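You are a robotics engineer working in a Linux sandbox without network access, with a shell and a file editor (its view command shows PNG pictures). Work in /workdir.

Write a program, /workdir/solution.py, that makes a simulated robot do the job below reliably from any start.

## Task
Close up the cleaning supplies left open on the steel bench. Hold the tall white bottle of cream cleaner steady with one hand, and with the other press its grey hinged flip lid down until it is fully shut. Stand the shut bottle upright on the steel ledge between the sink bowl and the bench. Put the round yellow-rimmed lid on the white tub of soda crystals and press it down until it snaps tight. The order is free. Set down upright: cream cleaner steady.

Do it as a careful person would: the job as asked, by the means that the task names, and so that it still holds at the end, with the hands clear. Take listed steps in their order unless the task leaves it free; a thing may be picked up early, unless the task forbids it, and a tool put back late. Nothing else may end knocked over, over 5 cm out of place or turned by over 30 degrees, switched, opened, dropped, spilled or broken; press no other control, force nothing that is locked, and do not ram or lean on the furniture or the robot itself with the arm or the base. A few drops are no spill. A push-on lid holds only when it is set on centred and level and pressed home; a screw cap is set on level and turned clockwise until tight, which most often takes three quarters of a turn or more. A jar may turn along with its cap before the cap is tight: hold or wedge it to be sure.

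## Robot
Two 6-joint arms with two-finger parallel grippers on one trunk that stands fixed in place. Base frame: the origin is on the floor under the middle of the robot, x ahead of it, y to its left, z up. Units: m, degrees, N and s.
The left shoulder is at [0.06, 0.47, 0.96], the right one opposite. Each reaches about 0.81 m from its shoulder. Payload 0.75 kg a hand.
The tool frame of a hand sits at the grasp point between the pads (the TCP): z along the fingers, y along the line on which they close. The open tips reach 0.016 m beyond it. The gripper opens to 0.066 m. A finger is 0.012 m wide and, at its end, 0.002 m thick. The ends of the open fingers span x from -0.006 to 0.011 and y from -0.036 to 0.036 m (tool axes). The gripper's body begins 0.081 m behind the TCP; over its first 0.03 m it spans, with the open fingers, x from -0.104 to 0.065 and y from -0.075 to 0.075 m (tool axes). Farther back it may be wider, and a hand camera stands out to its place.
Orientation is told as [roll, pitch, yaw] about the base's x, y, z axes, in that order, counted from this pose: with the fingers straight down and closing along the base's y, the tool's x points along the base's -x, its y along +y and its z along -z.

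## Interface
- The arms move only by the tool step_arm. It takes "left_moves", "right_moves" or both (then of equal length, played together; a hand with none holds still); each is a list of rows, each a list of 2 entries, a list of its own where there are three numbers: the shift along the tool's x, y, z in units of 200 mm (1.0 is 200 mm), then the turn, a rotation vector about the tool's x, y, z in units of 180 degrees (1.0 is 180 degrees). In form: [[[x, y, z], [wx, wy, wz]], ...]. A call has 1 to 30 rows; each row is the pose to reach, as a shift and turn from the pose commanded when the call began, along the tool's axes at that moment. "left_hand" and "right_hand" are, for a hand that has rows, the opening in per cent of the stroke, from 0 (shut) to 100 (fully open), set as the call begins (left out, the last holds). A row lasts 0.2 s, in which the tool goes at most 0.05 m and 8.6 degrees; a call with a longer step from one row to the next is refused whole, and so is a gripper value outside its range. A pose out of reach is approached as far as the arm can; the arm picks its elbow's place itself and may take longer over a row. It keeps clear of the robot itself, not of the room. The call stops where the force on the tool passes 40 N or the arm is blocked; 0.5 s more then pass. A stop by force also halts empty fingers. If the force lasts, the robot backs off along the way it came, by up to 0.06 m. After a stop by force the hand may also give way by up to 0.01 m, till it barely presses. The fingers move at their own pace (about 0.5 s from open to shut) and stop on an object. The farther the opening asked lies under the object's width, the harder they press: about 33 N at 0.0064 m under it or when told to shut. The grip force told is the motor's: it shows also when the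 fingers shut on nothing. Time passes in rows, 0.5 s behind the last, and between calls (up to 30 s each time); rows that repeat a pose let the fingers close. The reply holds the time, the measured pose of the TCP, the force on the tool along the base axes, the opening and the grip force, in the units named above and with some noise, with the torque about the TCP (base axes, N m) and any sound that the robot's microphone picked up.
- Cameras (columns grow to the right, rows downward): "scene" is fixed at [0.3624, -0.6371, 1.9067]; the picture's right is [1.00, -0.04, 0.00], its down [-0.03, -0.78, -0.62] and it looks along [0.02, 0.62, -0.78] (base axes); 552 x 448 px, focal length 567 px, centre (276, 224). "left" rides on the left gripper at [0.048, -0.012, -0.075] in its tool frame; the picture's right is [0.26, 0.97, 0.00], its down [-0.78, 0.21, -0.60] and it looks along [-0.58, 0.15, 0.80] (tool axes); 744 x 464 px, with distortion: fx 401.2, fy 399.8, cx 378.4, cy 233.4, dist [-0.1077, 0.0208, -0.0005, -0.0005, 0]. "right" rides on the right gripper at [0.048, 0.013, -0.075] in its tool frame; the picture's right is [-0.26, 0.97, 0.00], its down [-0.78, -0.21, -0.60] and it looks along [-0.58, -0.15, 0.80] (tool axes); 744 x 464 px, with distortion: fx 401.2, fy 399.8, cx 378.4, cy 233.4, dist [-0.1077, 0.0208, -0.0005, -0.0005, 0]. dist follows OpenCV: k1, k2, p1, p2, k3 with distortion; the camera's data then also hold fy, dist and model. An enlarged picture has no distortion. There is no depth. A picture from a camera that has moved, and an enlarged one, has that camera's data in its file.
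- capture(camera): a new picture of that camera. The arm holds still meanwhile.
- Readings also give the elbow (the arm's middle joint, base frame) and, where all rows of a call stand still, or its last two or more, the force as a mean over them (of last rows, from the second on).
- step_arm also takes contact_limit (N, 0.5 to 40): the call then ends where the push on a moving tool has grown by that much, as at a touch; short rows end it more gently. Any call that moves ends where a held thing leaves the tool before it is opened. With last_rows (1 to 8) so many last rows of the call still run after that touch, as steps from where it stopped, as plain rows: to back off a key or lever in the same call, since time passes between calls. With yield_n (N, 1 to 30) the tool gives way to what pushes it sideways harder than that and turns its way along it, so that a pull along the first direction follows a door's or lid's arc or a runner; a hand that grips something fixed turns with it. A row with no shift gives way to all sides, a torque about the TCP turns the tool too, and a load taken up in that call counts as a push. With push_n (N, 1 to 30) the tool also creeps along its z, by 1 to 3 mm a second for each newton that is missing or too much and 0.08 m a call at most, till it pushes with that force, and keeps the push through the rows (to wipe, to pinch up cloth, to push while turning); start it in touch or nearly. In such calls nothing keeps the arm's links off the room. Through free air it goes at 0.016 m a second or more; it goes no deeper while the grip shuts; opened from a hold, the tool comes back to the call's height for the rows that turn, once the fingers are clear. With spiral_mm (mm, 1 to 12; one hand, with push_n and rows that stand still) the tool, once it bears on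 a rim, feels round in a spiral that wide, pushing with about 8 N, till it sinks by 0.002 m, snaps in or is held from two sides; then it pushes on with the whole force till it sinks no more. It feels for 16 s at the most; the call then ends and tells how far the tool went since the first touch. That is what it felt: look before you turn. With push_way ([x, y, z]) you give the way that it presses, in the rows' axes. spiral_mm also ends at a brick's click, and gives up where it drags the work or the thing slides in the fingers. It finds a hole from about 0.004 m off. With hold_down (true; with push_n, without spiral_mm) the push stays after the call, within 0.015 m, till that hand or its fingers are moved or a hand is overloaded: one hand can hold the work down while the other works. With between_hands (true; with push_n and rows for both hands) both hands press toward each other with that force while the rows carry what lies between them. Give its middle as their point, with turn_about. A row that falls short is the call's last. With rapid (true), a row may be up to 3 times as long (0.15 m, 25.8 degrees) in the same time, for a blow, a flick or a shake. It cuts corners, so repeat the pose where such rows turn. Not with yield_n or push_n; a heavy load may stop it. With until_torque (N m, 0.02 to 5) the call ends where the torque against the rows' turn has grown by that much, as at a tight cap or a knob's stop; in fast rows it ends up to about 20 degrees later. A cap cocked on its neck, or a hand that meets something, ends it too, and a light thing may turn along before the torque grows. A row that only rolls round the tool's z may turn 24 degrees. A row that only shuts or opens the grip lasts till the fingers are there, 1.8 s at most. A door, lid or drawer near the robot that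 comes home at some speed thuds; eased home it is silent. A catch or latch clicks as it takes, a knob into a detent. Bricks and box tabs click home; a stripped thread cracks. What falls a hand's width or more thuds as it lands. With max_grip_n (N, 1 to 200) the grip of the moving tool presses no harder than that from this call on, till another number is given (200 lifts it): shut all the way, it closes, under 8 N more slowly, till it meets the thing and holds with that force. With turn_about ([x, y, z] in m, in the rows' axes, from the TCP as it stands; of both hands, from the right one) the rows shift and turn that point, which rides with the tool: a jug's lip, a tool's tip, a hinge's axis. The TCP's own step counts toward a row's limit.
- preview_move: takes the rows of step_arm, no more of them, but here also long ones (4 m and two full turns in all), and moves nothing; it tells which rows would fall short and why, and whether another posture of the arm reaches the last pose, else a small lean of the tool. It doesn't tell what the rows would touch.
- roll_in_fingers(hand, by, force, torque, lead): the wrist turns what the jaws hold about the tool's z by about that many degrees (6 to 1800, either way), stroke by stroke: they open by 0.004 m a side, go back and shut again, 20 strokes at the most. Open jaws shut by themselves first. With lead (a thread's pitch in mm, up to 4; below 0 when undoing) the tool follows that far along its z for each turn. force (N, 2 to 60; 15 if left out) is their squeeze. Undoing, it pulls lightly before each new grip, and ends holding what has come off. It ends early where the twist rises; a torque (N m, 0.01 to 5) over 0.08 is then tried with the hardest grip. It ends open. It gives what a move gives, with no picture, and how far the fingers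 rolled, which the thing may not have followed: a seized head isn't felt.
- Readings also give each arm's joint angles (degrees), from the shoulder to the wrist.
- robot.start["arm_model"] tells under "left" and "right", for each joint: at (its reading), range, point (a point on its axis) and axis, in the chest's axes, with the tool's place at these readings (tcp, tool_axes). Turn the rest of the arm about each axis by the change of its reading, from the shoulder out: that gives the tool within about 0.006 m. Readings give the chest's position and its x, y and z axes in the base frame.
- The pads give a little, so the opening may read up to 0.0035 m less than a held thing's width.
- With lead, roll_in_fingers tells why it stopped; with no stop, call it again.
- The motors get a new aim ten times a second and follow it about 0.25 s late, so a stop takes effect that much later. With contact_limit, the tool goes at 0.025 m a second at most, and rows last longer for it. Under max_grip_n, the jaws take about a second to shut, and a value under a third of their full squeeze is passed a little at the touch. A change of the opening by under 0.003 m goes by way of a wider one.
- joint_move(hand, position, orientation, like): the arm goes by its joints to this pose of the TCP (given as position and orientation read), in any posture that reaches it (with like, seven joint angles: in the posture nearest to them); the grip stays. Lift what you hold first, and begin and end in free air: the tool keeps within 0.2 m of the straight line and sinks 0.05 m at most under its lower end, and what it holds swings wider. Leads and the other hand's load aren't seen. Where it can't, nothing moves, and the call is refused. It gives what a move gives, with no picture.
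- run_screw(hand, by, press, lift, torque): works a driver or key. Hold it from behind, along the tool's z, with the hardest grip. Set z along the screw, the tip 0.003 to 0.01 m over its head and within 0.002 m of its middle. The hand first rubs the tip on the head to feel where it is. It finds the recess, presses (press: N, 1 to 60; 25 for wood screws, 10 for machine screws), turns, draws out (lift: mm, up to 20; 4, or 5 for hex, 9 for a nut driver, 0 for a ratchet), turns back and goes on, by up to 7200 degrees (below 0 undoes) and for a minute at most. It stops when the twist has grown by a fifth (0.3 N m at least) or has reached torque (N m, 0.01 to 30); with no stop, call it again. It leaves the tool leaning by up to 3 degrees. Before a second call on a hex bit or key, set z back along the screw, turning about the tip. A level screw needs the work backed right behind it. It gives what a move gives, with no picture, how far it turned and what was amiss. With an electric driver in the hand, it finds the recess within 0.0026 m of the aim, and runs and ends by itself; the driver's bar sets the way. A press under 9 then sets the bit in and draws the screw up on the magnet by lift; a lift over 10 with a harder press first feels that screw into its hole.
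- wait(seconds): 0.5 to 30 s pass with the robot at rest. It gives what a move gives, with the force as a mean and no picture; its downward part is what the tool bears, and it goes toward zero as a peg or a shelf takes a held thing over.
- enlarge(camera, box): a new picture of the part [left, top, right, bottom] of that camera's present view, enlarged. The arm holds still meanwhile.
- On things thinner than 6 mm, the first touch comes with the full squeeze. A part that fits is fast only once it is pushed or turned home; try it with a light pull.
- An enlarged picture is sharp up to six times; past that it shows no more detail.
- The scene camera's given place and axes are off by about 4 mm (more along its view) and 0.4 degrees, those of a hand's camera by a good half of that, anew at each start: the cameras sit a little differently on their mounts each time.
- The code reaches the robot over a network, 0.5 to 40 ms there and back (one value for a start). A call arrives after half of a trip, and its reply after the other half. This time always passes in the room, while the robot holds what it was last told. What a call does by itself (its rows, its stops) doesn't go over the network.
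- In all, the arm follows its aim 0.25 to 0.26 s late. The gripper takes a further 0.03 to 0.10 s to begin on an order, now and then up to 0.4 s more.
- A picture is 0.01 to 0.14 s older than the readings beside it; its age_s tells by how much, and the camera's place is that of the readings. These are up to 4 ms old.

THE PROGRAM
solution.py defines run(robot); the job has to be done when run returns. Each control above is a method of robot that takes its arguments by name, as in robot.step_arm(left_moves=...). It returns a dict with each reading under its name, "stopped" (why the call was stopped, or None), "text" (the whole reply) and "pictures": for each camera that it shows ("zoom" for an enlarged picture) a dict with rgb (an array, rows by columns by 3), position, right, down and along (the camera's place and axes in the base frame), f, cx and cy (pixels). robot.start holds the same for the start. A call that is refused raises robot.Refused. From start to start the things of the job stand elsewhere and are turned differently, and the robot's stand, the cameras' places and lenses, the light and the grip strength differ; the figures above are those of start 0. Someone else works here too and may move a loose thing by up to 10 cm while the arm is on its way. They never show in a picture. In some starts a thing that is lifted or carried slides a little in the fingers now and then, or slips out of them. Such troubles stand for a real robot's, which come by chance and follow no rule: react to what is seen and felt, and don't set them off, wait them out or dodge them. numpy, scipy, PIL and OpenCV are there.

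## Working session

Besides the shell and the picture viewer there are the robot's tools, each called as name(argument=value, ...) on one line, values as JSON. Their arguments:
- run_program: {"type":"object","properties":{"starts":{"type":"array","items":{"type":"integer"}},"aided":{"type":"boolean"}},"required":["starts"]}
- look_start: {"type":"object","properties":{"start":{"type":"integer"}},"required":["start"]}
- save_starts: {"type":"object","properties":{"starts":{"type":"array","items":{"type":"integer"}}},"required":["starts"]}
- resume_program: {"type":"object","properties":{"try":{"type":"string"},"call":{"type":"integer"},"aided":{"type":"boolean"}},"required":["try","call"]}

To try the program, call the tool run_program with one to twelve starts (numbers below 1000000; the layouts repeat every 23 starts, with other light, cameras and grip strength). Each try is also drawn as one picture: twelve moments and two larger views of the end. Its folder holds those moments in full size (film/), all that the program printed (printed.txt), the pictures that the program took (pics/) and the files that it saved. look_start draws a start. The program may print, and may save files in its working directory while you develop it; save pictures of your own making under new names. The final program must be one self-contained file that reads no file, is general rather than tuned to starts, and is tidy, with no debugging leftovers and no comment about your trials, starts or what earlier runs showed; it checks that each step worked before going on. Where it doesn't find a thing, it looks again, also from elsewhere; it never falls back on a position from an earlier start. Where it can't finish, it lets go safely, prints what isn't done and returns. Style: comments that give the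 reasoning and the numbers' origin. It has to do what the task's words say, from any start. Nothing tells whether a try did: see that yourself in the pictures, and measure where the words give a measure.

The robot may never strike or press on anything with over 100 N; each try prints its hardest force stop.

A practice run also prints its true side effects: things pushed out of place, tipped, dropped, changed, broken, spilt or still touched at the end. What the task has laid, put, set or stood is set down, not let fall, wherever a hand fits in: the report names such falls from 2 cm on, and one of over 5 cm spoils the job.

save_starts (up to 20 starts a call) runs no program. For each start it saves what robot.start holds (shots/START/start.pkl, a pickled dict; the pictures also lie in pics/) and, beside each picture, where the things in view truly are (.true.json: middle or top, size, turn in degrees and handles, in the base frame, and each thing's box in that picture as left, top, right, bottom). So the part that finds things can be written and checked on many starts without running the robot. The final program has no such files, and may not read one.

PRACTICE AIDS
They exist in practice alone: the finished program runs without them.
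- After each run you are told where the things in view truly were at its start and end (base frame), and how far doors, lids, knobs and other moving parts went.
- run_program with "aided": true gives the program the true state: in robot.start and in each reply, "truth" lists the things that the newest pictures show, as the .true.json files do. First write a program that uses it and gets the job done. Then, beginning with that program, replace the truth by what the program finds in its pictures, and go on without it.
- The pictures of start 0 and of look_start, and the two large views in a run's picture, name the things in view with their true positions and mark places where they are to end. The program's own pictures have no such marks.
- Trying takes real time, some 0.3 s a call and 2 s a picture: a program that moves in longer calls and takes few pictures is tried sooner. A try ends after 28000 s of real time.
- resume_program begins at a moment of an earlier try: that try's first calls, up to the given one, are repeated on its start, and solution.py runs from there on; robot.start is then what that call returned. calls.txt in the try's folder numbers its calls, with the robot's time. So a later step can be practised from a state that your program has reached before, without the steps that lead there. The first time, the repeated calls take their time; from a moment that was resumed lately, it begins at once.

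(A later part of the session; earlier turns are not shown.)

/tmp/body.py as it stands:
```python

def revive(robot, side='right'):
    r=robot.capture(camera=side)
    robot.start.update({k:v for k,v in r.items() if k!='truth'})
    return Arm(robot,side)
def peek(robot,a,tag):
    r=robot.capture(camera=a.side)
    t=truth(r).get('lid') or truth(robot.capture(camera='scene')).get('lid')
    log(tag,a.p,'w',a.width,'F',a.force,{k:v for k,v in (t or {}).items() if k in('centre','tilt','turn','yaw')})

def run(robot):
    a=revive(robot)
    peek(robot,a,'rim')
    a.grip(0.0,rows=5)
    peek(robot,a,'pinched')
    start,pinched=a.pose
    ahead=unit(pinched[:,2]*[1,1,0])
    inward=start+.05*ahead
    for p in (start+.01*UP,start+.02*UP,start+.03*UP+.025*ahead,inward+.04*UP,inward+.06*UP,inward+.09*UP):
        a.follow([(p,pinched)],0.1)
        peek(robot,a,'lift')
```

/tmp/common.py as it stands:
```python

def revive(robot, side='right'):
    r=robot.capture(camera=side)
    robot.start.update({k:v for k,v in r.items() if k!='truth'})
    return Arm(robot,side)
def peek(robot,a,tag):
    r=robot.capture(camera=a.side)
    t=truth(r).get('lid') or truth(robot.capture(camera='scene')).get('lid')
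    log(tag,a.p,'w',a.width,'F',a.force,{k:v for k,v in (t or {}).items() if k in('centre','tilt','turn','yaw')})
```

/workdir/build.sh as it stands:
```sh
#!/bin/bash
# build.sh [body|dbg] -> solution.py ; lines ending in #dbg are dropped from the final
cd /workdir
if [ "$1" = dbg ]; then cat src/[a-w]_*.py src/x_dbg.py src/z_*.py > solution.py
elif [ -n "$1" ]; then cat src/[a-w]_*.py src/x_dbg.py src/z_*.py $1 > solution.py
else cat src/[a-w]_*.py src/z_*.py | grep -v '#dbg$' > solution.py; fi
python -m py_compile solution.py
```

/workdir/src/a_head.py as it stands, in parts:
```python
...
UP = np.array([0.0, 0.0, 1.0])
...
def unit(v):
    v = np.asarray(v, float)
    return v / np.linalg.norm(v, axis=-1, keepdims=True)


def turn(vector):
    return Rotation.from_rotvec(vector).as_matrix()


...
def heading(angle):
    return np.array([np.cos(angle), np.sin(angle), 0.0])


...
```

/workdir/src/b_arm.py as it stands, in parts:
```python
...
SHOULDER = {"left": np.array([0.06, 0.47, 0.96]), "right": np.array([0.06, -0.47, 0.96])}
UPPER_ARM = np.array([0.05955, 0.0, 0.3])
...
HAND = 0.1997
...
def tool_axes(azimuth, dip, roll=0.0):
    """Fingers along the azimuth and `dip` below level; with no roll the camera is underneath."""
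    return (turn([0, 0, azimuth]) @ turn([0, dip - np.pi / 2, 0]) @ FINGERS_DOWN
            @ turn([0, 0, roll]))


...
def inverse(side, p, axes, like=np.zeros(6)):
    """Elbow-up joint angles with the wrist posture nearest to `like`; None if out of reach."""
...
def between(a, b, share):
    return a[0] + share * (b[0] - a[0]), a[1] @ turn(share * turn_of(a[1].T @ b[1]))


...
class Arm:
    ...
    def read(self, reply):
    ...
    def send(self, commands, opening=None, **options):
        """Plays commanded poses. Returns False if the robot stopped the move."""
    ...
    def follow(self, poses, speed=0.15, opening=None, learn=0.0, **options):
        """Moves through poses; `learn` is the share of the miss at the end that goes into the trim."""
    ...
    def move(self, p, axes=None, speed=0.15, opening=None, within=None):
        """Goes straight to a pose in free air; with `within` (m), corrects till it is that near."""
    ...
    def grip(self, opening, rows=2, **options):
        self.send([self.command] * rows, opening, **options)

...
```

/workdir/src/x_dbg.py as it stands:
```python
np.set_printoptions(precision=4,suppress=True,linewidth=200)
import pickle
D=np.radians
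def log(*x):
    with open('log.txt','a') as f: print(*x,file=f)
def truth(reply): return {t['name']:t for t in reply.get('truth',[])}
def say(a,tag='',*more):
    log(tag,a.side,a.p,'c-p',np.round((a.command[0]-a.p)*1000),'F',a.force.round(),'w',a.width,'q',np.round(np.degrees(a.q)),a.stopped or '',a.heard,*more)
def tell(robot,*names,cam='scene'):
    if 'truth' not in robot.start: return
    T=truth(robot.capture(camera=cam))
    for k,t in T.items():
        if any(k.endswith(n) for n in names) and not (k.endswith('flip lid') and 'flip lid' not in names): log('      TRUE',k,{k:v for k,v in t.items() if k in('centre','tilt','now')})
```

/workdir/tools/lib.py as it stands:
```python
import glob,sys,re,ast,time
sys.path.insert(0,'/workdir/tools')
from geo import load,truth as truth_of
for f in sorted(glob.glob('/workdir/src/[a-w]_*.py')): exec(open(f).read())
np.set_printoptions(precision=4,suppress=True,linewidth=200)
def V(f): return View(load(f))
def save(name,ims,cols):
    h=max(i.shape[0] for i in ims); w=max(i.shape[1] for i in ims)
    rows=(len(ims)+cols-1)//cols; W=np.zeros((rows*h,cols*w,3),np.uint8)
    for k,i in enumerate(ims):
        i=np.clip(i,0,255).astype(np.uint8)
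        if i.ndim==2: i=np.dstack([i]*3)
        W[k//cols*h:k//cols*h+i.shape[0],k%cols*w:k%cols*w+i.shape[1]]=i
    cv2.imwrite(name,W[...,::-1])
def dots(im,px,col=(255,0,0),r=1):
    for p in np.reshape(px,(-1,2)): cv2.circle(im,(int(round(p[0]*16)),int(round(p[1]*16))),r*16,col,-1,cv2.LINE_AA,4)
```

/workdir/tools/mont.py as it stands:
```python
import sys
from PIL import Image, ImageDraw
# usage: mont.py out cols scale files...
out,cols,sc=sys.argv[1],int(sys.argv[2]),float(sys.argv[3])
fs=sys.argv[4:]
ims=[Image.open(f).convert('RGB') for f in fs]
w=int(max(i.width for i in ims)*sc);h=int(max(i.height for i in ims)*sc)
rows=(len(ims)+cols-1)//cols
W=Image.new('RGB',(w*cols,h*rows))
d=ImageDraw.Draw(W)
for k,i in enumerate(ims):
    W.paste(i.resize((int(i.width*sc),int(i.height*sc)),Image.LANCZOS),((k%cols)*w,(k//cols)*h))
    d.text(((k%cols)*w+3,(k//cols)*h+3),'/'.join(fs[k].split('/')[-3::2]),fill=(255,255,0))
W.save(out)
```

View /workdir/view/a.png

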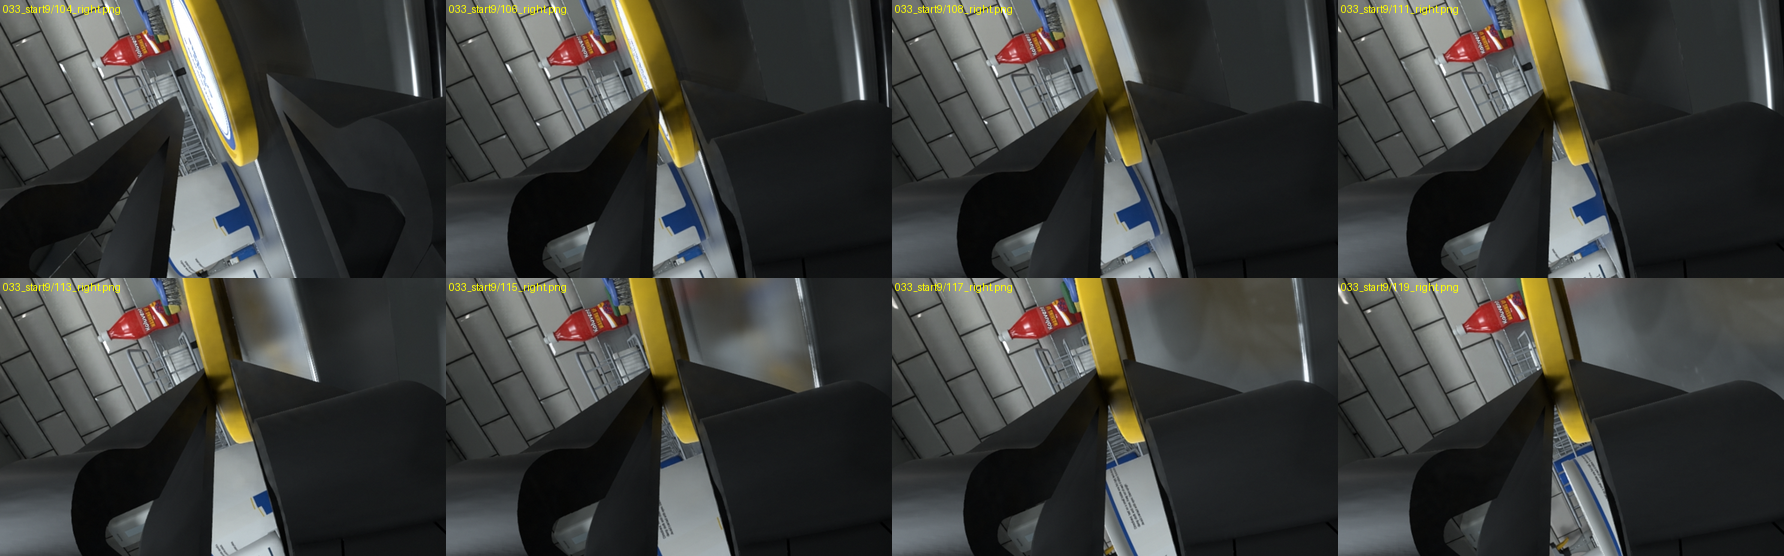

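```bash
cd /workdir && cat /tmp/common.py > /tmp/body.py; cat >> /tmp/body.py <<'EOF'

def run(robot):
    a=revive(robot)
    a.grip(0.0,rows=5)
    start,pinched=a.pose
    ahead=unit(pinched[:,2]*[1,1,0])
    level=turn(np.radians(-18)*np.cross(UP,ahead))@pinched
    inward=start+.05*ahead
    a.follow([(start+.02*UP,pinched),(inward+.04*UP,pinched)],0.1)
    peek(robot,a,'lift')
    for s in (.25,.5,.75,1,1,1):
        a.follow([between((inward+.04*UP,pinched),(inward+.152*UP,level),s)],0.1)
        peek(robot,a,'lift')
    for s in (.03,.06,.09,.12):
        a.follow([(inward+[0,s,.152],level)],0.1)
        peek(robot,a,'side')
EOF
./build.sh /tmp/body.py
```

```text
(no output)
```

resume_program(try="030_start9", call=82, aided=true)

```text
start 9: the program ran to its end; ended at 128 s after 25 calls; force stops 0; side effects: tub with lid/cap is still touched; picture: runs/034_start9/film.png
truly, at the start (base frame, m): cream cleaner bottle middle [0.401, 0.096, 1.036], turned 52.0 degrees; cream cleaner flip lid middle [0.389, 0.096, 1.193], turned to 50.0 degrees (shut 0.0, open 165.0); sink ledge top [0.64, 0.245, 0.88], turned -90.0 degrees; soda crystals tub middle [0.411, -0.128, 0.942], turned 105.0 degrees; lid middle [0.42, -0.28, 0.893], turned -90.0 degrees; teaspoon middle [0.58, -0.585, 0.895], turned -88.0 degrees; dish brush middle [0.628, -0.48, 0.908], turned 86.0 degrees
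truly, at the end (base frame, m): cream cleaner bottle middle [0.644, 0.251, 1.028], turned 88.0 degrees; cream cleaner flip lid middle [0.644, 0.251, 1.177], turned to -0.0 degrees (shut 0.0, open 165.0); soda crystals tub middle [0.411, -0.128, 0.942], turned 105.0 degrees; lid middle [0.36, -0.174, 1.047], turned -81.0 degrees; spoon middle [0.58, -0.13, 0.897], turned -86.0 degrees; glasswasher program dial middle [0.313, -0.09, 0.647], turned to 0.0 degrees (shut 0.0, open 240.0); ramekin middle [0.695, -0.25, 0.935], turned -90.0 degrees; mug middle [0.695, 0.01, 0.959], turned 60.0 degrees
truly, parts that move: cream cleaner flip lid turns from 0 (shut) to 165 (open) degrees: 50 at the start, -0 to 50 on the way, -0 at the end; glasswasher program dial turns from 0 (shut) to 240 (open) degrees: 0 at the start, 0 to 0 on the way, 0 at the end
```

```bash
cd /workdir && cat runs/034_start9/log.txt; python tools/mont.py view/a.png 4 0.5 $(ls runs/034_start9/pics/*_right.png | tail -11)
```

```text
lift [ 0.3025 -0.2653  0.9454] w 0.0083 F [ -1.9   2.6 -11.1] {'centre': [0.352, -0.294, 0.918], 'yaw': -83.0, 'tilt': 19}
lift [ 0.3018 -0.2659  0.9744] w 0.0083 F [ 2.4  2.  -9.6] {'centre': [0.353, -0.295, 0.952], 'yaw': -83.0, 'tilt': 15}
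lift [ 0.3024 -0.2661  1.0026] w 0.0083 F [  1.7  -0.5 -10.6] {'centre': [0.356, -0.296, 0.984], 'yaw': -82.0, 'tilt': 10}
lift [ 0.3025 -0.2665  1.031 ] w 0.0083 F [  2.1   0.4 -10.3] {'centre': [0.358, -0.296, 1.016], 'yaw': -82.0, 'tilt': 6}
lift [ 0.3022 -0.2674  1.059 ] w 0.0079 F [ 1.9  0.3 -8.2] {'centre': [0.358, -0.298, 1.046], 'yaw': -82.0, 'tilt': 4}
lift [ 0.302  -0.2683  1.0592] w 0.0074 F [-0.4  0.2  6.3] {'centre': [0.358, -0.298, 1.047], 'yaw': -82.0, 'tilt': 4}
lift [ 0.3028 -0.2649  1.0576] w 0.0074 F [-3.  -9.   0.3] {'centre': [0.359, -0.295, 1.045], 'yaw': -81.0, 'tilt': 4}
side [ 0.3027 -0.2368  1.0583] w 0.0074 F [  0.2 -10.7   1.5] {'centre': [0.359, -0.267, 1.046], 'yaw': -82.0, 'tilt': 4}
side [ 0.3024 -0.2077  1.0587] w 0.0074 F [ -0.4 -10.8   2.8] {'centre': [0.359, -0.237, 1.047], 'yaw': -82.0, 'tilt': 4}
side [ 0.3031 -0.1771  1.0581] w 0.0074 F [  0.2 -11.2   2.1] {'centre': [0.36, -0.206, 1.046], 'yaw': -82.0, 'tilt': 4}
side [ 0.3027 -0.1459  1.0587] w 0.0074 F [ -0.5 -12.6   1.6] {'centre': [0.36, -0.174, 1.047], 'yaw': -81.0, 'tilt': 4}
```

```bash
cd /workdir && cat > /tmp/stress.py <<'EOF'

def run(robot):
    a=revive(robot)
    ahead=unit(a.axes[:,2]*[1,1,0])
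    if EXTRA: a.move(a.p+EXTRA*ahead,speed=.03)
    a.grip(0.0,rows=7,max_grip_n=FORCE)
    peek(robot,a,'pinched %s'%a.squeeze)
    start,pinched=a.pose
    level=turn(np.radians(-18)*np.cross(UP,ahead))@pinched
    inward=start+.05*ahead
    a.follow([(start+.02*UP,pinched),(inward+.04*UP,pinched),(inward+.152*UP,level)],0.1)
    peek(robot,a,'lift')
    for amp in (.01,.02,.03,.045):
        p,ax=a.command
        a.send([(p+amp*UP*(k%2==0),ax) for k in range(8)]+[(p,ax)])
        peek(robot,a,'shake %s'%amp)
    for amp in (.05,.08,.12):
        u=(a.command[1].T@UP*amp/.2).tolist()
        a.read(robot.step_arm(right_moves=[[u if k%4<2 else [0,0,0],[0,0,0]] for k in range(8)],rapid=True))
        peek(robot,a,'rapid %s'%amp)
EOF
mk(){ cat /tmp/common.py > /tmp/body.py; echo "EXTRA=$1; FORCE=$2" >> /tmp/body.py; cat /tmp/stress.py >> /tmp/body.py; ./build.sh /tmp/body.py; }; mk 0 200
```

```text
(no output)
```

resume_program(try="030_start9", call=82, aided=true)

```text
start 9: the program ran to its end; ended at 136 s after 20 calls; force stops 0; side effects: tub with lid/cap is still touched; picture: runs/035_start9/film.png
truly, at the start (base frame, m): cream cleaner bottle middle [0.401, 0.096, 1.036], turned 52.0 degrees; cream cleaner flip lid middle [0.389, 0.096, 1.193], turned to 50.0 degrees (shut 0.0, open 165.0); sink ledge top [0.64, 0.245, 0.88], turned -90.0 degrees; soda crystals tub middle [0.411, -0.128, 0.942], turned 105.0 degrees; lid middle [0.42, -0.28, 0.893], turned -90.0 degrees; teaspoon middle [0.58, -0.585, 0.895], turned -88.0 degrees; dish brush middle [0.628, -0.48, 0.908], turned 86.0 degrees
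truly, at the end (base frame, m): cream cleaner bottle middle [0.644, 0.251, 1.028], turned 88.0 degrees; cream cleaner flip lid middle [0.644, 0.251, 1.177], turned to -0.0 degrees (shut 0.0, open 165.0); soda crystals tub middle [0.411, -0.128, 0.942], turned 105.0 degrees; lid middle [0.359, -0.298, 1.061], turned -82.0 degrees; spoon middle [0.58, -0.13, 0.897], turned -86.0 degrees; dish brush middle [0.628, -0.48, 0.908], turned 86.0 degrees; ramekin middle [0.695, -0.25, 0.935], turned -90.0 degrees
truly, parts that move: cream cleaner flip lid turns from 0 (shut) to 165 (open) degrees: 50 at the start, -0 to 50 on the way, -0 at the end; glasswasher program dial turns from 0 (shut) to 240 (open) degrees: 0 at the start, 0 to 0 on the way, 0 at the end
```

```bash
cd /workdir && cat runs/035_start9/log.txt | cut -c1-170; sed -i 's/^EXTRA=.*/EXTRA=.008; FORCE=200/' solution.py
```

```text
pinched 32.7 [ 0.2544 -0.2548  0.9061] w 0.0114 F [ 1.5 -4.3  6.3] {'centre': [0.308, -0.284, 0.895], 'yaw': -82.0, 'tilt': 2}
lift [ 0.3021 -0.2662  1.0575] w 0.0086 F [ -1.    1.6 -10. ] {'centre': [0.359, -0.296, 1.048], 'yaw': -82.0, 'tilt': 2}
shake 0.01 [ 0.303  -0.2674  1.0665] w 0.0085 F [0.  1.3 3.2] {'centre': [0.36, -0.297, 1.056], 'yaw': -82.0, 'tilt': 3}
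shake 0.02 [ 0.3038 -0.2676  1.0712] w 0.0085 F [-0.9  1.7  5.2] {'centre': [0.36, -0.297, 1.061], 'yaw': -82.0, 'tilt': 3}
shake 0.03 [ 0.3038 -0.2679  1.0717] w 0.0085 F [-0.2 -0.2  5.6] {'centre': [0.36, -0.297, 1.061], 'yaw': -82.0, 'tilt': 3}
shake 0.045 [ 0.3021 -0.2679  1.0717] w 0.0085 F [2.4 0.6 5.8] {'centre': [0.359, -0.298, 1.061], 'yaw': -82.0, 'tilt': 3}
rapid 0.05 [ 0.3005 -0.2703  1.0722] w 0.0085 F [ 3.5 -0.1  6. ] {'centre': [0.357, -0.3, 1.062], 'yaw': -82.0, 'tilt': 3}
rapid 0.08 [ 0.3028 -0.2673  1.074 ] w 0.0074 F [0.4 0.  6.1] {'centre': [0.358, -0.297, 1.061], 'yaw': -82.0, 'tilt': 5}
rapid 0.12 [ 0.3034 -0.2688  1.0745] w 0.0074 F [-0.4  1.3  5.6] {'centre': [0.359, -0.298, 1.061], 'yaw': -82.0, 'tilt': 5}
```

resume_program(try="030_start9", call=82, aided=true)

```text
start 9: the program ran to its end; ended at 137 s after 21 calls; force stops 0; side effects: tub with lid/cap is still touched; picture: runs/036_start9/film.png
truly, at the start (base frame, m): cream cleaner bottle middle [0.401, 0.096, 1.036], turned 52.0 degrees; cream cleaner flip lid middle [0.389, 0.096, 1.193], turned to 50.0 degrees (shut 0.0, open 165.0); sink ledge top [0.64, 0.245, 0.88], turned -90.0 degrees; soda crystals tub middle [0.411, -0.128, 0.942], turned 105.0 degrees; lid middle [0.42, -0.28, 0.893], turned -90.0 degrees; teaspoon middle [0.58, -0.585, 0.895], turned -88.0 degrees; dish brush middle [0.628, -0.48, 0.908], turned 86.0 degrees
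truly, at the end (base frame, m): cream cleaner bottle middle [0.644, 0.251, 1.028], turned 88.0 degrees; cream cleaner flip lid middle [0.644, 0.251, 1.177], turned to -0.0 degrees (shut 0.0, open 165.0); soda crystals tub middle [0.411, -0.128, 0.942], turned 105.0 degrees; lid middle [0.36, -0.304, 1.056], turned -86.0 degrees; spoon middle [0.58, -0.13, 0.897], turned -86.0 degrees; dish brush middle [0.628, -0.48, 0.908], turned 86.0 degrees; ramekin middle [0.695, -0.25, 0.935], turned -90.0 degrees
truly, parts that move: cream cleaner flip lid turns from 0 (shut) to 165 (open) degrees: 50 at the start, -0 to 50 on the way, -0 at the end; glasswasher program dial turns from 0 (shut) to 240 (open) degrees: 0 at the start, 0 to 0 on the way, 0 at the end
```

```bash
cd /workdir && cat runs/036_start9/log.txt | cut -c1-170; sed -i 's/^EXTRA=.*/EXTRA=.008; FORCE=15/' solution.py
```

```text
pinched 33.8 [ 0.2626 -0.2547  0.9075] w 0.0114 F [-0.3  7.9  0.3] {'centre': [0.308, -0.284, 0.896], 'yaw': -82.0, 'tilt': 3}
lift [ 0.3117 -0.267   1.0588] w 0.0054 F [ -0.3   1.7 -10.7] {'centre': [0.357, -0.298, 1.041], 'yaw': -85.0, 'tilt': 10}
shake 0.01 [ 0.3122 -0.2672  1.0682] w 0.0053 F [0.5 1.8 1. ] {'centre': [0.358, -0.298, 1.049], 'yaw': -85.0, 'tilt': 11}
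shake 0.02 [ 0.3119 -0.2684  1.0727] w 0.0053 F [1.9 0.1 5.4] {'centre': [0.358, -0.299, 1.054], 'yaw': -85.0, 'tilt': 11}
shake 0.03 [ 0.3113 -0.2677  1.0722] w 0.0053 F [ 3.3 -0.4  5.8] {'centre': [0.357, -0.298, 1.053], 'yaw': -85.0, 'tilt': 11}
shake 0.045 [ 0.311  -0.2695  1.0736] w 0.0053 F [-0.6  0.4  5.5] {'centre': [0.357, -0.3, 1.055], 'yaw': -85.0, 'tilt': 11}
rapid 0.05 [ 0.3117 -0.2672  1.0738] w 0.0053 F [1.7 0.8 6.3] {'centre': [0.358, -0.298, 1.055], 'yaw': -85.0, 'tilt': 11}
rapid 0.08 [ 0.3115 -0.2688  1.0748] w 0.0053 F [-0.8  0.9  6.5] {'centre': [0.358, -0.299, 1.056], 'yaw': -84.0, 'tilt': 11}
rapid 0.12 [ 0.3155 -0.2719  1.076 ] w 0.0054 F [2.  0.1 5.8] {'centre': [0.36, -0.304, 1.056], 'yaw': -86.0, 'tilt': 12}
```

resume_program(try="030_start9", call=82, aided=true)

```text
start 9: the program ran to its end; ended at 138 s after 21 calls; force stops 0; side effects: tub with lid/cap is still touched; picture: runs/037_start9/film.png
truly, at the start (base frame, m): cream cleaner bottle middle [0.401, 0.096, 1.036], turned 52.0 degrees; cream cleaner flip lid middle [0.389, 0.096, 1.193], turned to 50.0 degrees (shut 0.0, open 165.0); sink ledge top [0.64, 0.245, 0.88], turned -90.0 degrees; soda crystals tub middle [0.411, -0.128, 0.942], turned 105.0 degrees; lid middle [0.42, -0.28, 0.893], turned -90.0 degrees; teaspoon middle [0.58, -0.585, 0.895], turned -88.0 degrees; dish brush middle [0.628, -0.48, 0.908], turned 86.0 degrees
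truly, at the end (base frame, m): cream cleaner bottle middle [0.644, 0.251, 1.028], turned 88.0 degrees; cream cleaner flip lid middle [0.644, 0.251, 1.177], turned to -0.0 degrees (shut 0.0, open 165.0); soda crystals tub middle [0.411, -0.128, 0.942], turned 105.0 degrees; lid middle [0.358, -0.299, 1.056], turned -80.0 degrees; spoon middle [0.58, -0.13, 0.897], turned -86.0 degrees; dish brush middle [0.628, -0.48, 0.908], turned 86.0 degrees; ramekin middle [0.695, -0.25, 0.935], turned -90.0 degrees
truly, parts that move: cream cleaner flip lid turns from 0 (shut) to 165 (open) degrees: 50 at the start, -0 to 50 on the way, -0 at the end; glasswasher program dial turns from 0 (shut) to 240 (open) degrees: 0 at the start, 0 to 0 on the way, 0 at the end
```

```bash
cd /workdir && cat runs/037_start9/log.txt | cut -c1-170
```

```text
pinched 13.3 [ 0.2625 -0.2551  0.9065] w 0.0121 F [-0.3  5.6 -1.4] {'centre': [0.308, -0.285, 0.895], 'yaw': -81.0, 'tilt': 3}
lift [ 0.3114 -0.2668  1.0584] w 0.0056 F [ -0.4   1.3 -10.5] {'centre': [0.358, -0.295, 1.04], 'yaw': -82.0, 'tilt': 10}
shake 0.01 [ 0.3123 -0.2674  1.0677] w 0.0056 F [0.4 2.1 1.1] {'centre': [0.359, -0.296, 1.049], 'yaw': -82.0, 'tilt': 10}
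shake 0.02 [ 0.312  -0.2682  1.0721] w 0.0056 F [ 3.4 -0.2  5.4] {'centre': [0.359, -0.296, 1.053], 'yaw': -81.0, 'tilt': 11}
shake 0.03 [ 0.3109 -0.2681  1.0719] w 0.0056 F [ 3.1 -0.4  5.8] {'centre': [0.358, -0.296, 1.053], 'yaw': -81.0, 'tilt': 11}
shake 0.045 [ 0.3107 -0.2698  1.0728] w 0.0056 F [-0.2  0.9  5.4] {'centre': [0.358, -0.298, 1.054], 'yaw': -81.0, 'tilt': 11}
rapid 0.05 [ 0.3118 -0.2678  1.0733] w 0.0056 F [0.3 1.1 5.6] {'centre': [0.359, -0.296, 1.055], 'yaw': -81.0, 'tilt': 11}
rapid 0.08 [ 0.3116 -0.2688  1.0743] w 0.0056 F [-1.7  0.3  5.7] {'centre': [0.359, -0.297, 1.056], 'yaw': -81.0, 'tilt': 11}
rapid 0.12 [ 0.3152 -0.2725  1.0752] w 0.0049 F [2.  1.5 5. ] {'centre': [0.358, -0.299, 1.056], 'yaw': -80.0, 'tilt': 11}
```

```bash
cd /workdir
grep -A60 "^laid" runs/030_start7/log.txt | cut -c1-200; grep -h -A4 "^laid" runs/030_start{3,12,13,19}/log.txt | grep -E "watch|TRUE lid"
```

```text
laid right [ 0.4373 -0.12    1.0017] c-p [ 1. -0. -1.] F [-0.  2.  6.] w 0.0083 q [ 66.  37.  87. -90.  91.  36.]  heard: click
  watch: tub 0.42 [-0.5 -0.5  0. ] lid (array([-17.2,   7.5,   5.9]), array([-6.2,  2.8]), 240)
      TRUE soda crystals tub {'centre': [0.512, -0.161, 0.942], 'tilt': 0}
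      TRUE lid {'centre': [0.495, -0.154, 0.998], 'tilt': 7}
  lid [ 0.4955 -0.1546  1.0013] [-6.1  2.8] 240
shoved right [ 0.4526 -0.1373  1.003 ] c-p [ 7. -3.  7.] F [-17.  -9.  -4.] w 0.0 q [41. 15. 85. -2. 56.  6.]  heard: click [ 23. -10.  -0.]
press right [ 0.5158 -0.1629  1.0175] c-p [-1.  1. -7.] F [ 8.  3. 19.] w 0.0 q [34. 21. 73.  1. 60. -3.]  
press right [ 0.5155 -0.1632  1.0165] c-p [ -1.   2. -14.] F [-6. -4. 14.] w 0.0 q [34. 20. 74.  1. 58. -3.]  heard: snap
  watch: tub 0.38 [4.  8.5 0. ] lid (array([1.9, 0.5, 1.6]), array([0.2, 0. ]), 240)
      TRUE soda crystals tub {'centre': [0.513, -0.161, 0.942], 'tilt': 0}
      TRUE lid {'centre': [0.513, -0.161, 0.994], 'tilt': 0}
  lid [ 0.5145 -0.1622  0.997 ] [ 0.4 -0.6] 240
shoved right [ 0.4999 -0.2174  1.0044] c-p [1. 7. 8.] F [-15. -10.  -1.] w 0.0 q [29.  9. 97.  4. 40. -7.]  heard: snap [ 3. 14. -0.]
press right [ 0.5161 -0.1538  1.0166] c-p [ -0.  -1. -10.] F [ 6.  4. 18.] w 0.0 q [35. 16. 84. -0. 44.  1.]  
press right [ 0.5167 -0.153   1.0165] c-p [ -3.   2. -18.] F [-5. -3. 16.] w 0.0 q [35. 16. 85. -1. 42.  1.]  
press right [ 0.5171 -0.1525  1.0162] c-p [ -4.   1. -26.] F [ 3.  2. 24.] w 0.0 q [35. 16. 86. -1. 40.  1.]  
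  watch: tub 0.38 [3.5 0.  0. ] lid (array([3.3, 1.3, 1.6]), array([0.2, 0.1]), 240)
      TRUE soda crystals tub {'centre': [0.519, -0.151, 0.942], 'tilt': 0}
      TRUE lid {'centre': [0.519, -0.151, 0.994], 'tilt': 0}
  lid [ 0.5196 -0.1534  0.9968] [ 0.4 -0.6] 240
press right [ 0.5191 -0.1547  1.0164] c-p [ -0.  -2. -12.] F [ 6.  4. 18.] w 0.0 q [34. 17. 84. -0. 43.  0.]  
press right [ 0.5209 -0.1534  1.0165] c-p [ -5.   1. -20.] F [ 2.  1. 22.] w 0.0 q [34. 17. 84.  0. 42. -0.]  
press right [ 0.5213 -0.1527  1.0163] c-p [ -5.   1. -28.] F [ 5.  1. 26.] w 0.0 q [35. 16. 85. -0. 40.  0.]  
  watch: tub 0.42 [3.5 3.5 0. ] lid (array([4. , 4.5, 1.6]), array([0.2, 0. ]), 240)
      TRUE soda crystals tub {'centre': [0.523, -0.148, 0.942], 'tilt': 0}
      TRUE lid {'centre': [0.523, -0.148, 0.994], 'tilt': 0}
  lid [ 0.5238 -0.1501  0.997 ] [ 0.5 -0.6] 240
press right [ 0.5222 -0.1487  1.0164] c-p [  1.  -4. -10.] F [ 5.  7. 18.] w 0.0 q [35. 18. 82.  0. 44. -0.]  
press right [ 0.5226 -0.1485  1.0163] c-p [  0.  -4. -18.] F [ 5.  6. 22.] w 0.0 q [35. 18. 83.  0. 43.  0.]  
press right [ 0.5231 -0.1483  1.0164] c-p [ -0.  -4. -26.] F [-1.  1. 22.] w 0.0 q [35. 17. 84.  0. 40. -0.]  
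  watch: tub 0.42 [3.  1.5 0. ] lid (array([3.2, 2.6, 1.5]), array([0.2, 0. ]), 240)
      TRUE soda crystals tub {'centre': [0.526, -0.147, 0.942], 'tilt': 0}
      TRUE lid {'centre': [0.526, -0.147, 0.994], 'tilt': 0}
  watch: tub 0.47 [-2. -2.  0.] lid (array([-18.9,   4.2,   6.3]), array([-6.6,  1.7]), 240)
      TRUE lid {'centre': [0.351, -0.058, 0.998], 'tilt': 7}
  watch: tub 0.82 [1. 0. 0.] lid (array([-18.9,   3.4,  -0.1]), array([-7.4, -1.1]), 180)
      TRUE lid {'centre': [0.4, -0.122, 0.998], 'tilt': 7}
  watch: tub 0.49 [-1.5  1.5  0. ] lid (array([-18.9,   3.7,   5.3]), array([-6.7,  1.3]), 240)
      TRUE lid {'centre': [0.353, -0.071, 0.998], 'tilt': 7}
  watch: tub 0.65 [-0.5  1.   0. ] lid (array([-19.6,   4.9,   6.1]), array([-6.6,  1.6]), 240)
      TRUE lid {'centre': [0.367, -0.104, 0.998], 'tilt': 7}
```

```bash
cd /workdir && cat src/f_tub.py; cat tools/sum.py; ls runs/030_start7/pics | grep zoom | tr '\n' ' '; python tools/mont.py view/a.png 4 0.8 $(ls runs/030_start7/pics/*zoom.png | tail -8)
```

```text
# ---------------------------------------------------------------- the tub in pictures

# Measured in enlarged pictures: the rim shows as a thin bright line, with a blue stripe under it.
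TUB_HEIGHT = 0.107
RIM_RADIUS = 0.0541
STRIPE = (0.0531, 0.0132)                           # its radius, and how far it lies under the rim
FOOT_STRIPE = (0.0458, 0.1035)                      # the same for the blue stripe at the foot
TUB_REGION = np.array([0.45, -0.12, 0.995])         # the rim is looked for within 0.25 m of this


def spot_tubs(view, middle, reach, step, covered=False):
    """Likely middles of the tub's rim within `reach` of `middle`, as (score, place), best first.
    When the lid may cover the rim, the two stripes alone count."""
    pixel = np.linalg.norm(middle - view.eye) / view.focal[0]
    soft = np.log(cv2.GaussianBlur(view.rgb, (0, 0), max(0.5, 0.4 * step / pixel)) + 8)
    count, margin = int(reach / step), int(0.07 / step)
    grid = np.moveaxis(np.mgrid[-count - margin:count + margin + 1, -count - margin:count + margin + 1], 0, 2)
    flat = middle[:2] + step * grid
    width = max(0.002, 1.3 * pixel)

    def evidence(image, circle, angles, contrast):
        """For every middle: on what share of a circle `contrast(inside, on, outside)` reaches 1."""
        pixels = view.pixels(np.dstack([flat, np.full(flat.shape[:2], middle[2] - circle[1])]))
        above = np.where(view.inside(pixels), sample(image, pixels), np.nan)
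        total = 0
        for angle in angles:
            spots = np.rint(np.outer(circle[0] + width * np.array([-1, 0, 1]), heading(angle)[:2]) / step)
            values = [above[i:i + 2 * count + 1, j:j + 2 * count + 1] for i, j in spots.astype(int) + margin]
            total += np.nan_to_num(np.clip(contrast(*values), 0, 1))
        return total / len(angles)

    blue, facing = soft[..., 2] - soft[..., 0], bearing(view.eye - middle) + np.linspace(-1.1, 1.1, 22)
    stripe = evidence(blue, STRIPE, facing, lambda inner, on, outer: (on - np.maximum(inner, outer)) / 0.08)
    if covered:
        foot = evidence(blue, FOOT_STRIPE, facing, lambda inner, on, outer: (on - outer) / 0.25)
        score = 0.5 * stripe + 0.5 * foot
    else:
        rim = evidence(soft.mean(2), (RIM_RADIUS, 0), np.linspace(0, 2 * np.pi, 48, endpoint=False),
                       lambda inner, on, outer: (on - np.minimum(inner, outer)) / 0.15)
        score = 0.6 * rim + 0.4 * ndimage.maximum_filter(stripe, 3)
    score = ndimage.gaussian_filter(score, 0.6)
    peaks = np.argwhere(score == ndimage.maximum_filter(score, int(0.04 / step)))
    peaks = sorted(peaks, key=lambda at: -score[tuple(at)])[:3]
    return [(score[tuple(at)], middle + step * np.r_[at - count, 0]) for at in peaks]


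def fit_tub(view, middle, spread):
    """Middle and normal of the open tub's rim from a rough place, or None."""
    pixel = np.linalg.norm(middle - view.eye) / view.focal[0]
    light = np.log(cv2.GaussianBlur(view.rgb.mean(2), (0, 0), 0.6) + 8)
    angles, normal = np.linspace(0, 2 * np.pi, 150, endpoint=False), UP
    for reach in (0.006, 0.003, 0.0015):
        pixels = view.pixels(ring(middle, RIM_RADIUS + np.arange(-reach - 0.002, reach + 0.002, 0.0001), angles, normal))
        profile = sample(light, pixels)
        # A line, not a step: brighter than what lies on either side.
        lift = profile[20:-20] - np.maximum(profile[8:-32], profile[32:-8])
        step = profile[20:-20] - np.minimum(profile[8:-32], profile[32:-8])
        strength = np.sqrt(np.maximum(lift, 0) * np.maximum(step, 0))
        found = pixels[20 + strength.argmax(0), np.arange(len(angles))]
        good = (strength.max(0) > 0.03) & view.inside(found)
        if good.sum() < 50:
            return None
        middle, normal, miss = fit_rings(view, [found[good]], [RIM_RADIUS], middle, normal, spread, 0.0003)
    return (middle, normal) if np.sum(miss < max(0.0005, pixel)) > 75 else None


import sys,glob,re
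for d in sorted(glob.glob(f'/workdir/runs/{sys.argv[1]}_*'),key=lambda d:int(d.split('start')[1])):
    f=glob.glob(d+'/**/log.txt',recursive=True)
    L=open(f[0]).read().splitlines() if f else []
    n=lambda k:sum(l.startswith(k) for l in L)
    print(d.split('/')[-1],'search',n('search'),'collar',n('  collar'),'bring',n('bring'),'shoves',n('shoved'),'drags',n('dragged'),'press',n('press '),'thud' if any('thud' in l for l in L) else '',*[l for l in L if l.startswith('hinge')])
    for l in L:
        if l.startswith(('TROUBLE','!!')): print('     ',l[:200])
074_zoom.json 074_zoom.png 101_zoom.json 101_zoom.png 104_zoom.json 104_zoom.png 107_zoom.json 107_zoom.png 115_zoom.json 115_zoom.png 131_zoom.json 131_zoom.png 148_zoom.json 148_zoom.png 159_zoom.json 159_zoom.png 170_zoom.json 170_zoom.png 
```

View /workdir/view/a.png

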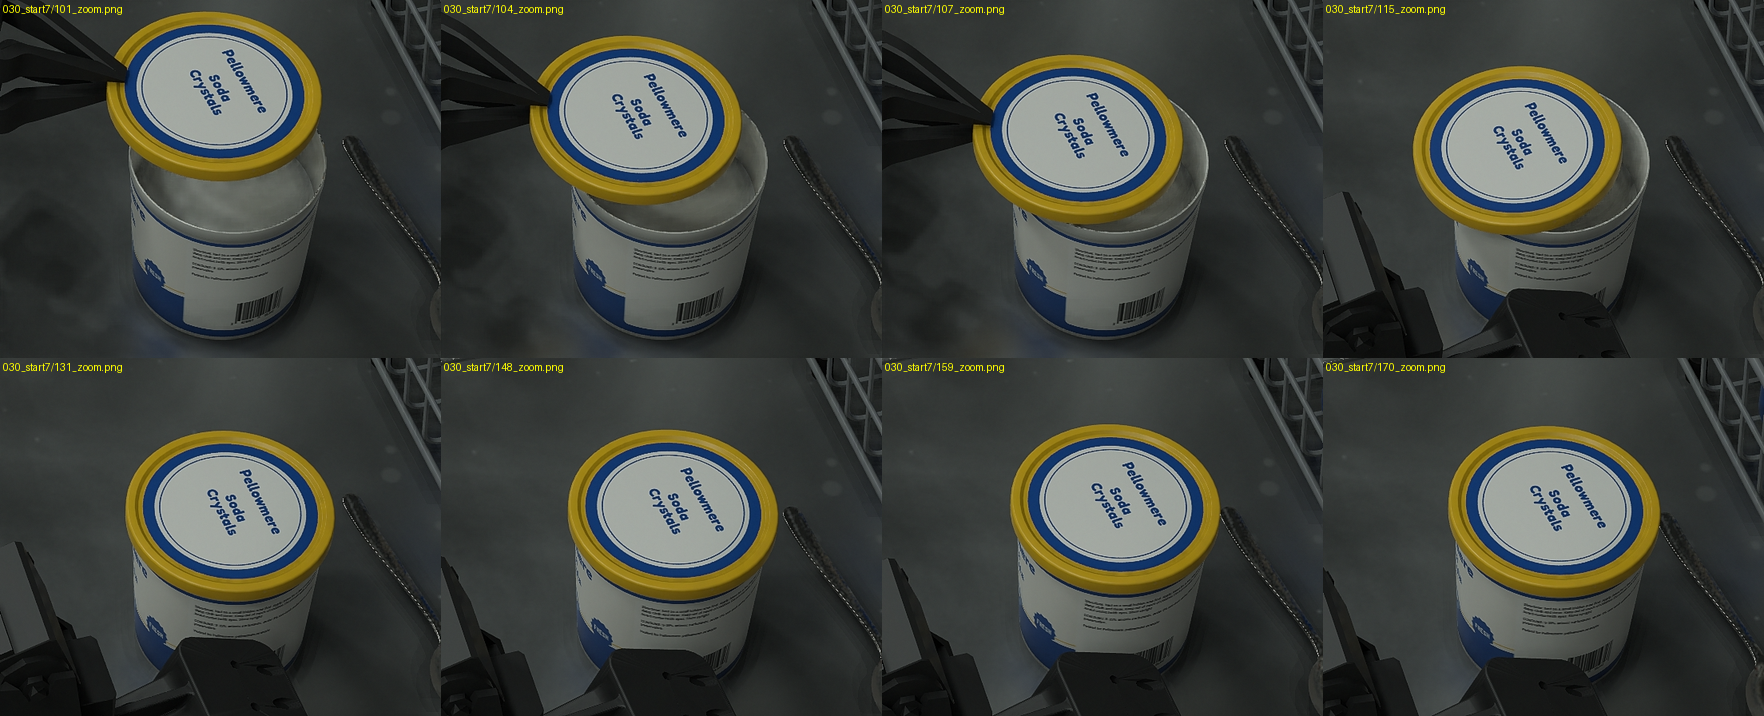

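```bash
cd /workdir && cat > /tmp/t.py <<'EOF'
exec(open('/workdir/tools/lib.py').read())
import json
cams=[];tubs=[]
for s in range(40):
    v=V(f'/workdir/shots/{s}/pics/000_scene.png'); t=truth_of(s)
    cams.append(v.eye); tubs.append(t['soda crystals tub']['centre'])
cams=np.array(cams);tubs=np.array(tubs)
print(cams.min(0),cams.max(0),tubs.min(0),tubs.max(0))
def clear(p,ax):
    q=inverse('right',np.array(p),ax,np.radians([0,-19,90,0,108,0]))
    S=SHOULDER['right']; el=S+turn([0,0,q[0]])@turn([0,q[1],0])@UPPER_ARM; w=p-HAND*ax[:,2]
    pts=[S+(el-S)*k/4 for k in range(5)]+[el+(w-el)*k/4 for k in range(5)]+[w,p]
    pts+=[p+ax@[x,y,-.1] for x in(-.09,.05) for y in(-.06,.06)]
    pts=np.array(pts); out=[]
    for c in cams:
      for t in tubs:
        d=unit(np.r_[t[:2],.9]-c); r=pts-c
        out.append(np.linalg.norm(r-np.outer(r@d,d),axis=1).min())
    return np.degrees(q).round(),np.percentile(out,[0,1,10,50]).round(3)
for az,r,z,dip in((0,.24,1.16,90),(-20,.24,1.16,90),(-35,.24,1.16,90),(-50,.24,1.16,90),(50,.24,1.13,90),(70,.26,1.13,90),(0,.18,1.12,100),(45,.19,1.12,100)):
    print(az,r,z,dip,*clear(np.r_[(SHOULDER['right']+r*heading(np.radians(az)))[:2],z],tool_axes(np.radians(az),np.radians(dip))))
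EOF
python /tmp/t.py
```

```text
[-0.1315 -1.2947  1.7194] [0.7498 0.9099 2.3025] [ 0.349 -0.201  0.942] [ 0.53  -0.053  0.942]
0 0.24 1.16 90 [  0. -19.  91.   0. 109.   0.] [0.004 0.017 0.071 0.181]
-20 0.24 1.16 90 [-20. -19.  91.   0. 109.  -0.] [0.054 0.074 0.147 0.25 ]
-35 0.24 1.16 90 [-35. -19.  91.   0. 109.   0.] [0.105 0.124 0.195 0.298]
-50 0.24 1.16 90 [-50. -19.  91.   0. 109.   0.] [0.153 0.168 0.242 0.337]
50 0.24 1.13 90 [ 50. -21.  98.   0. 103.   0.] [0.006 0.01  0.033 0.144]
70 0.26 1.13 90 [ 70. -17.  95.   0. 103.   0.] [0.003 0.024 0.098 0.222]
0 0.18 1.12 100 [  0. -26. 104.   0. 112.   0.] [0.02  0.042 0.106 0.2  ]
45 0.19 1.12 100 [ 45. -24. 103.   0. 111.   0.] [0.004 0.015 0.047 0.138]
```

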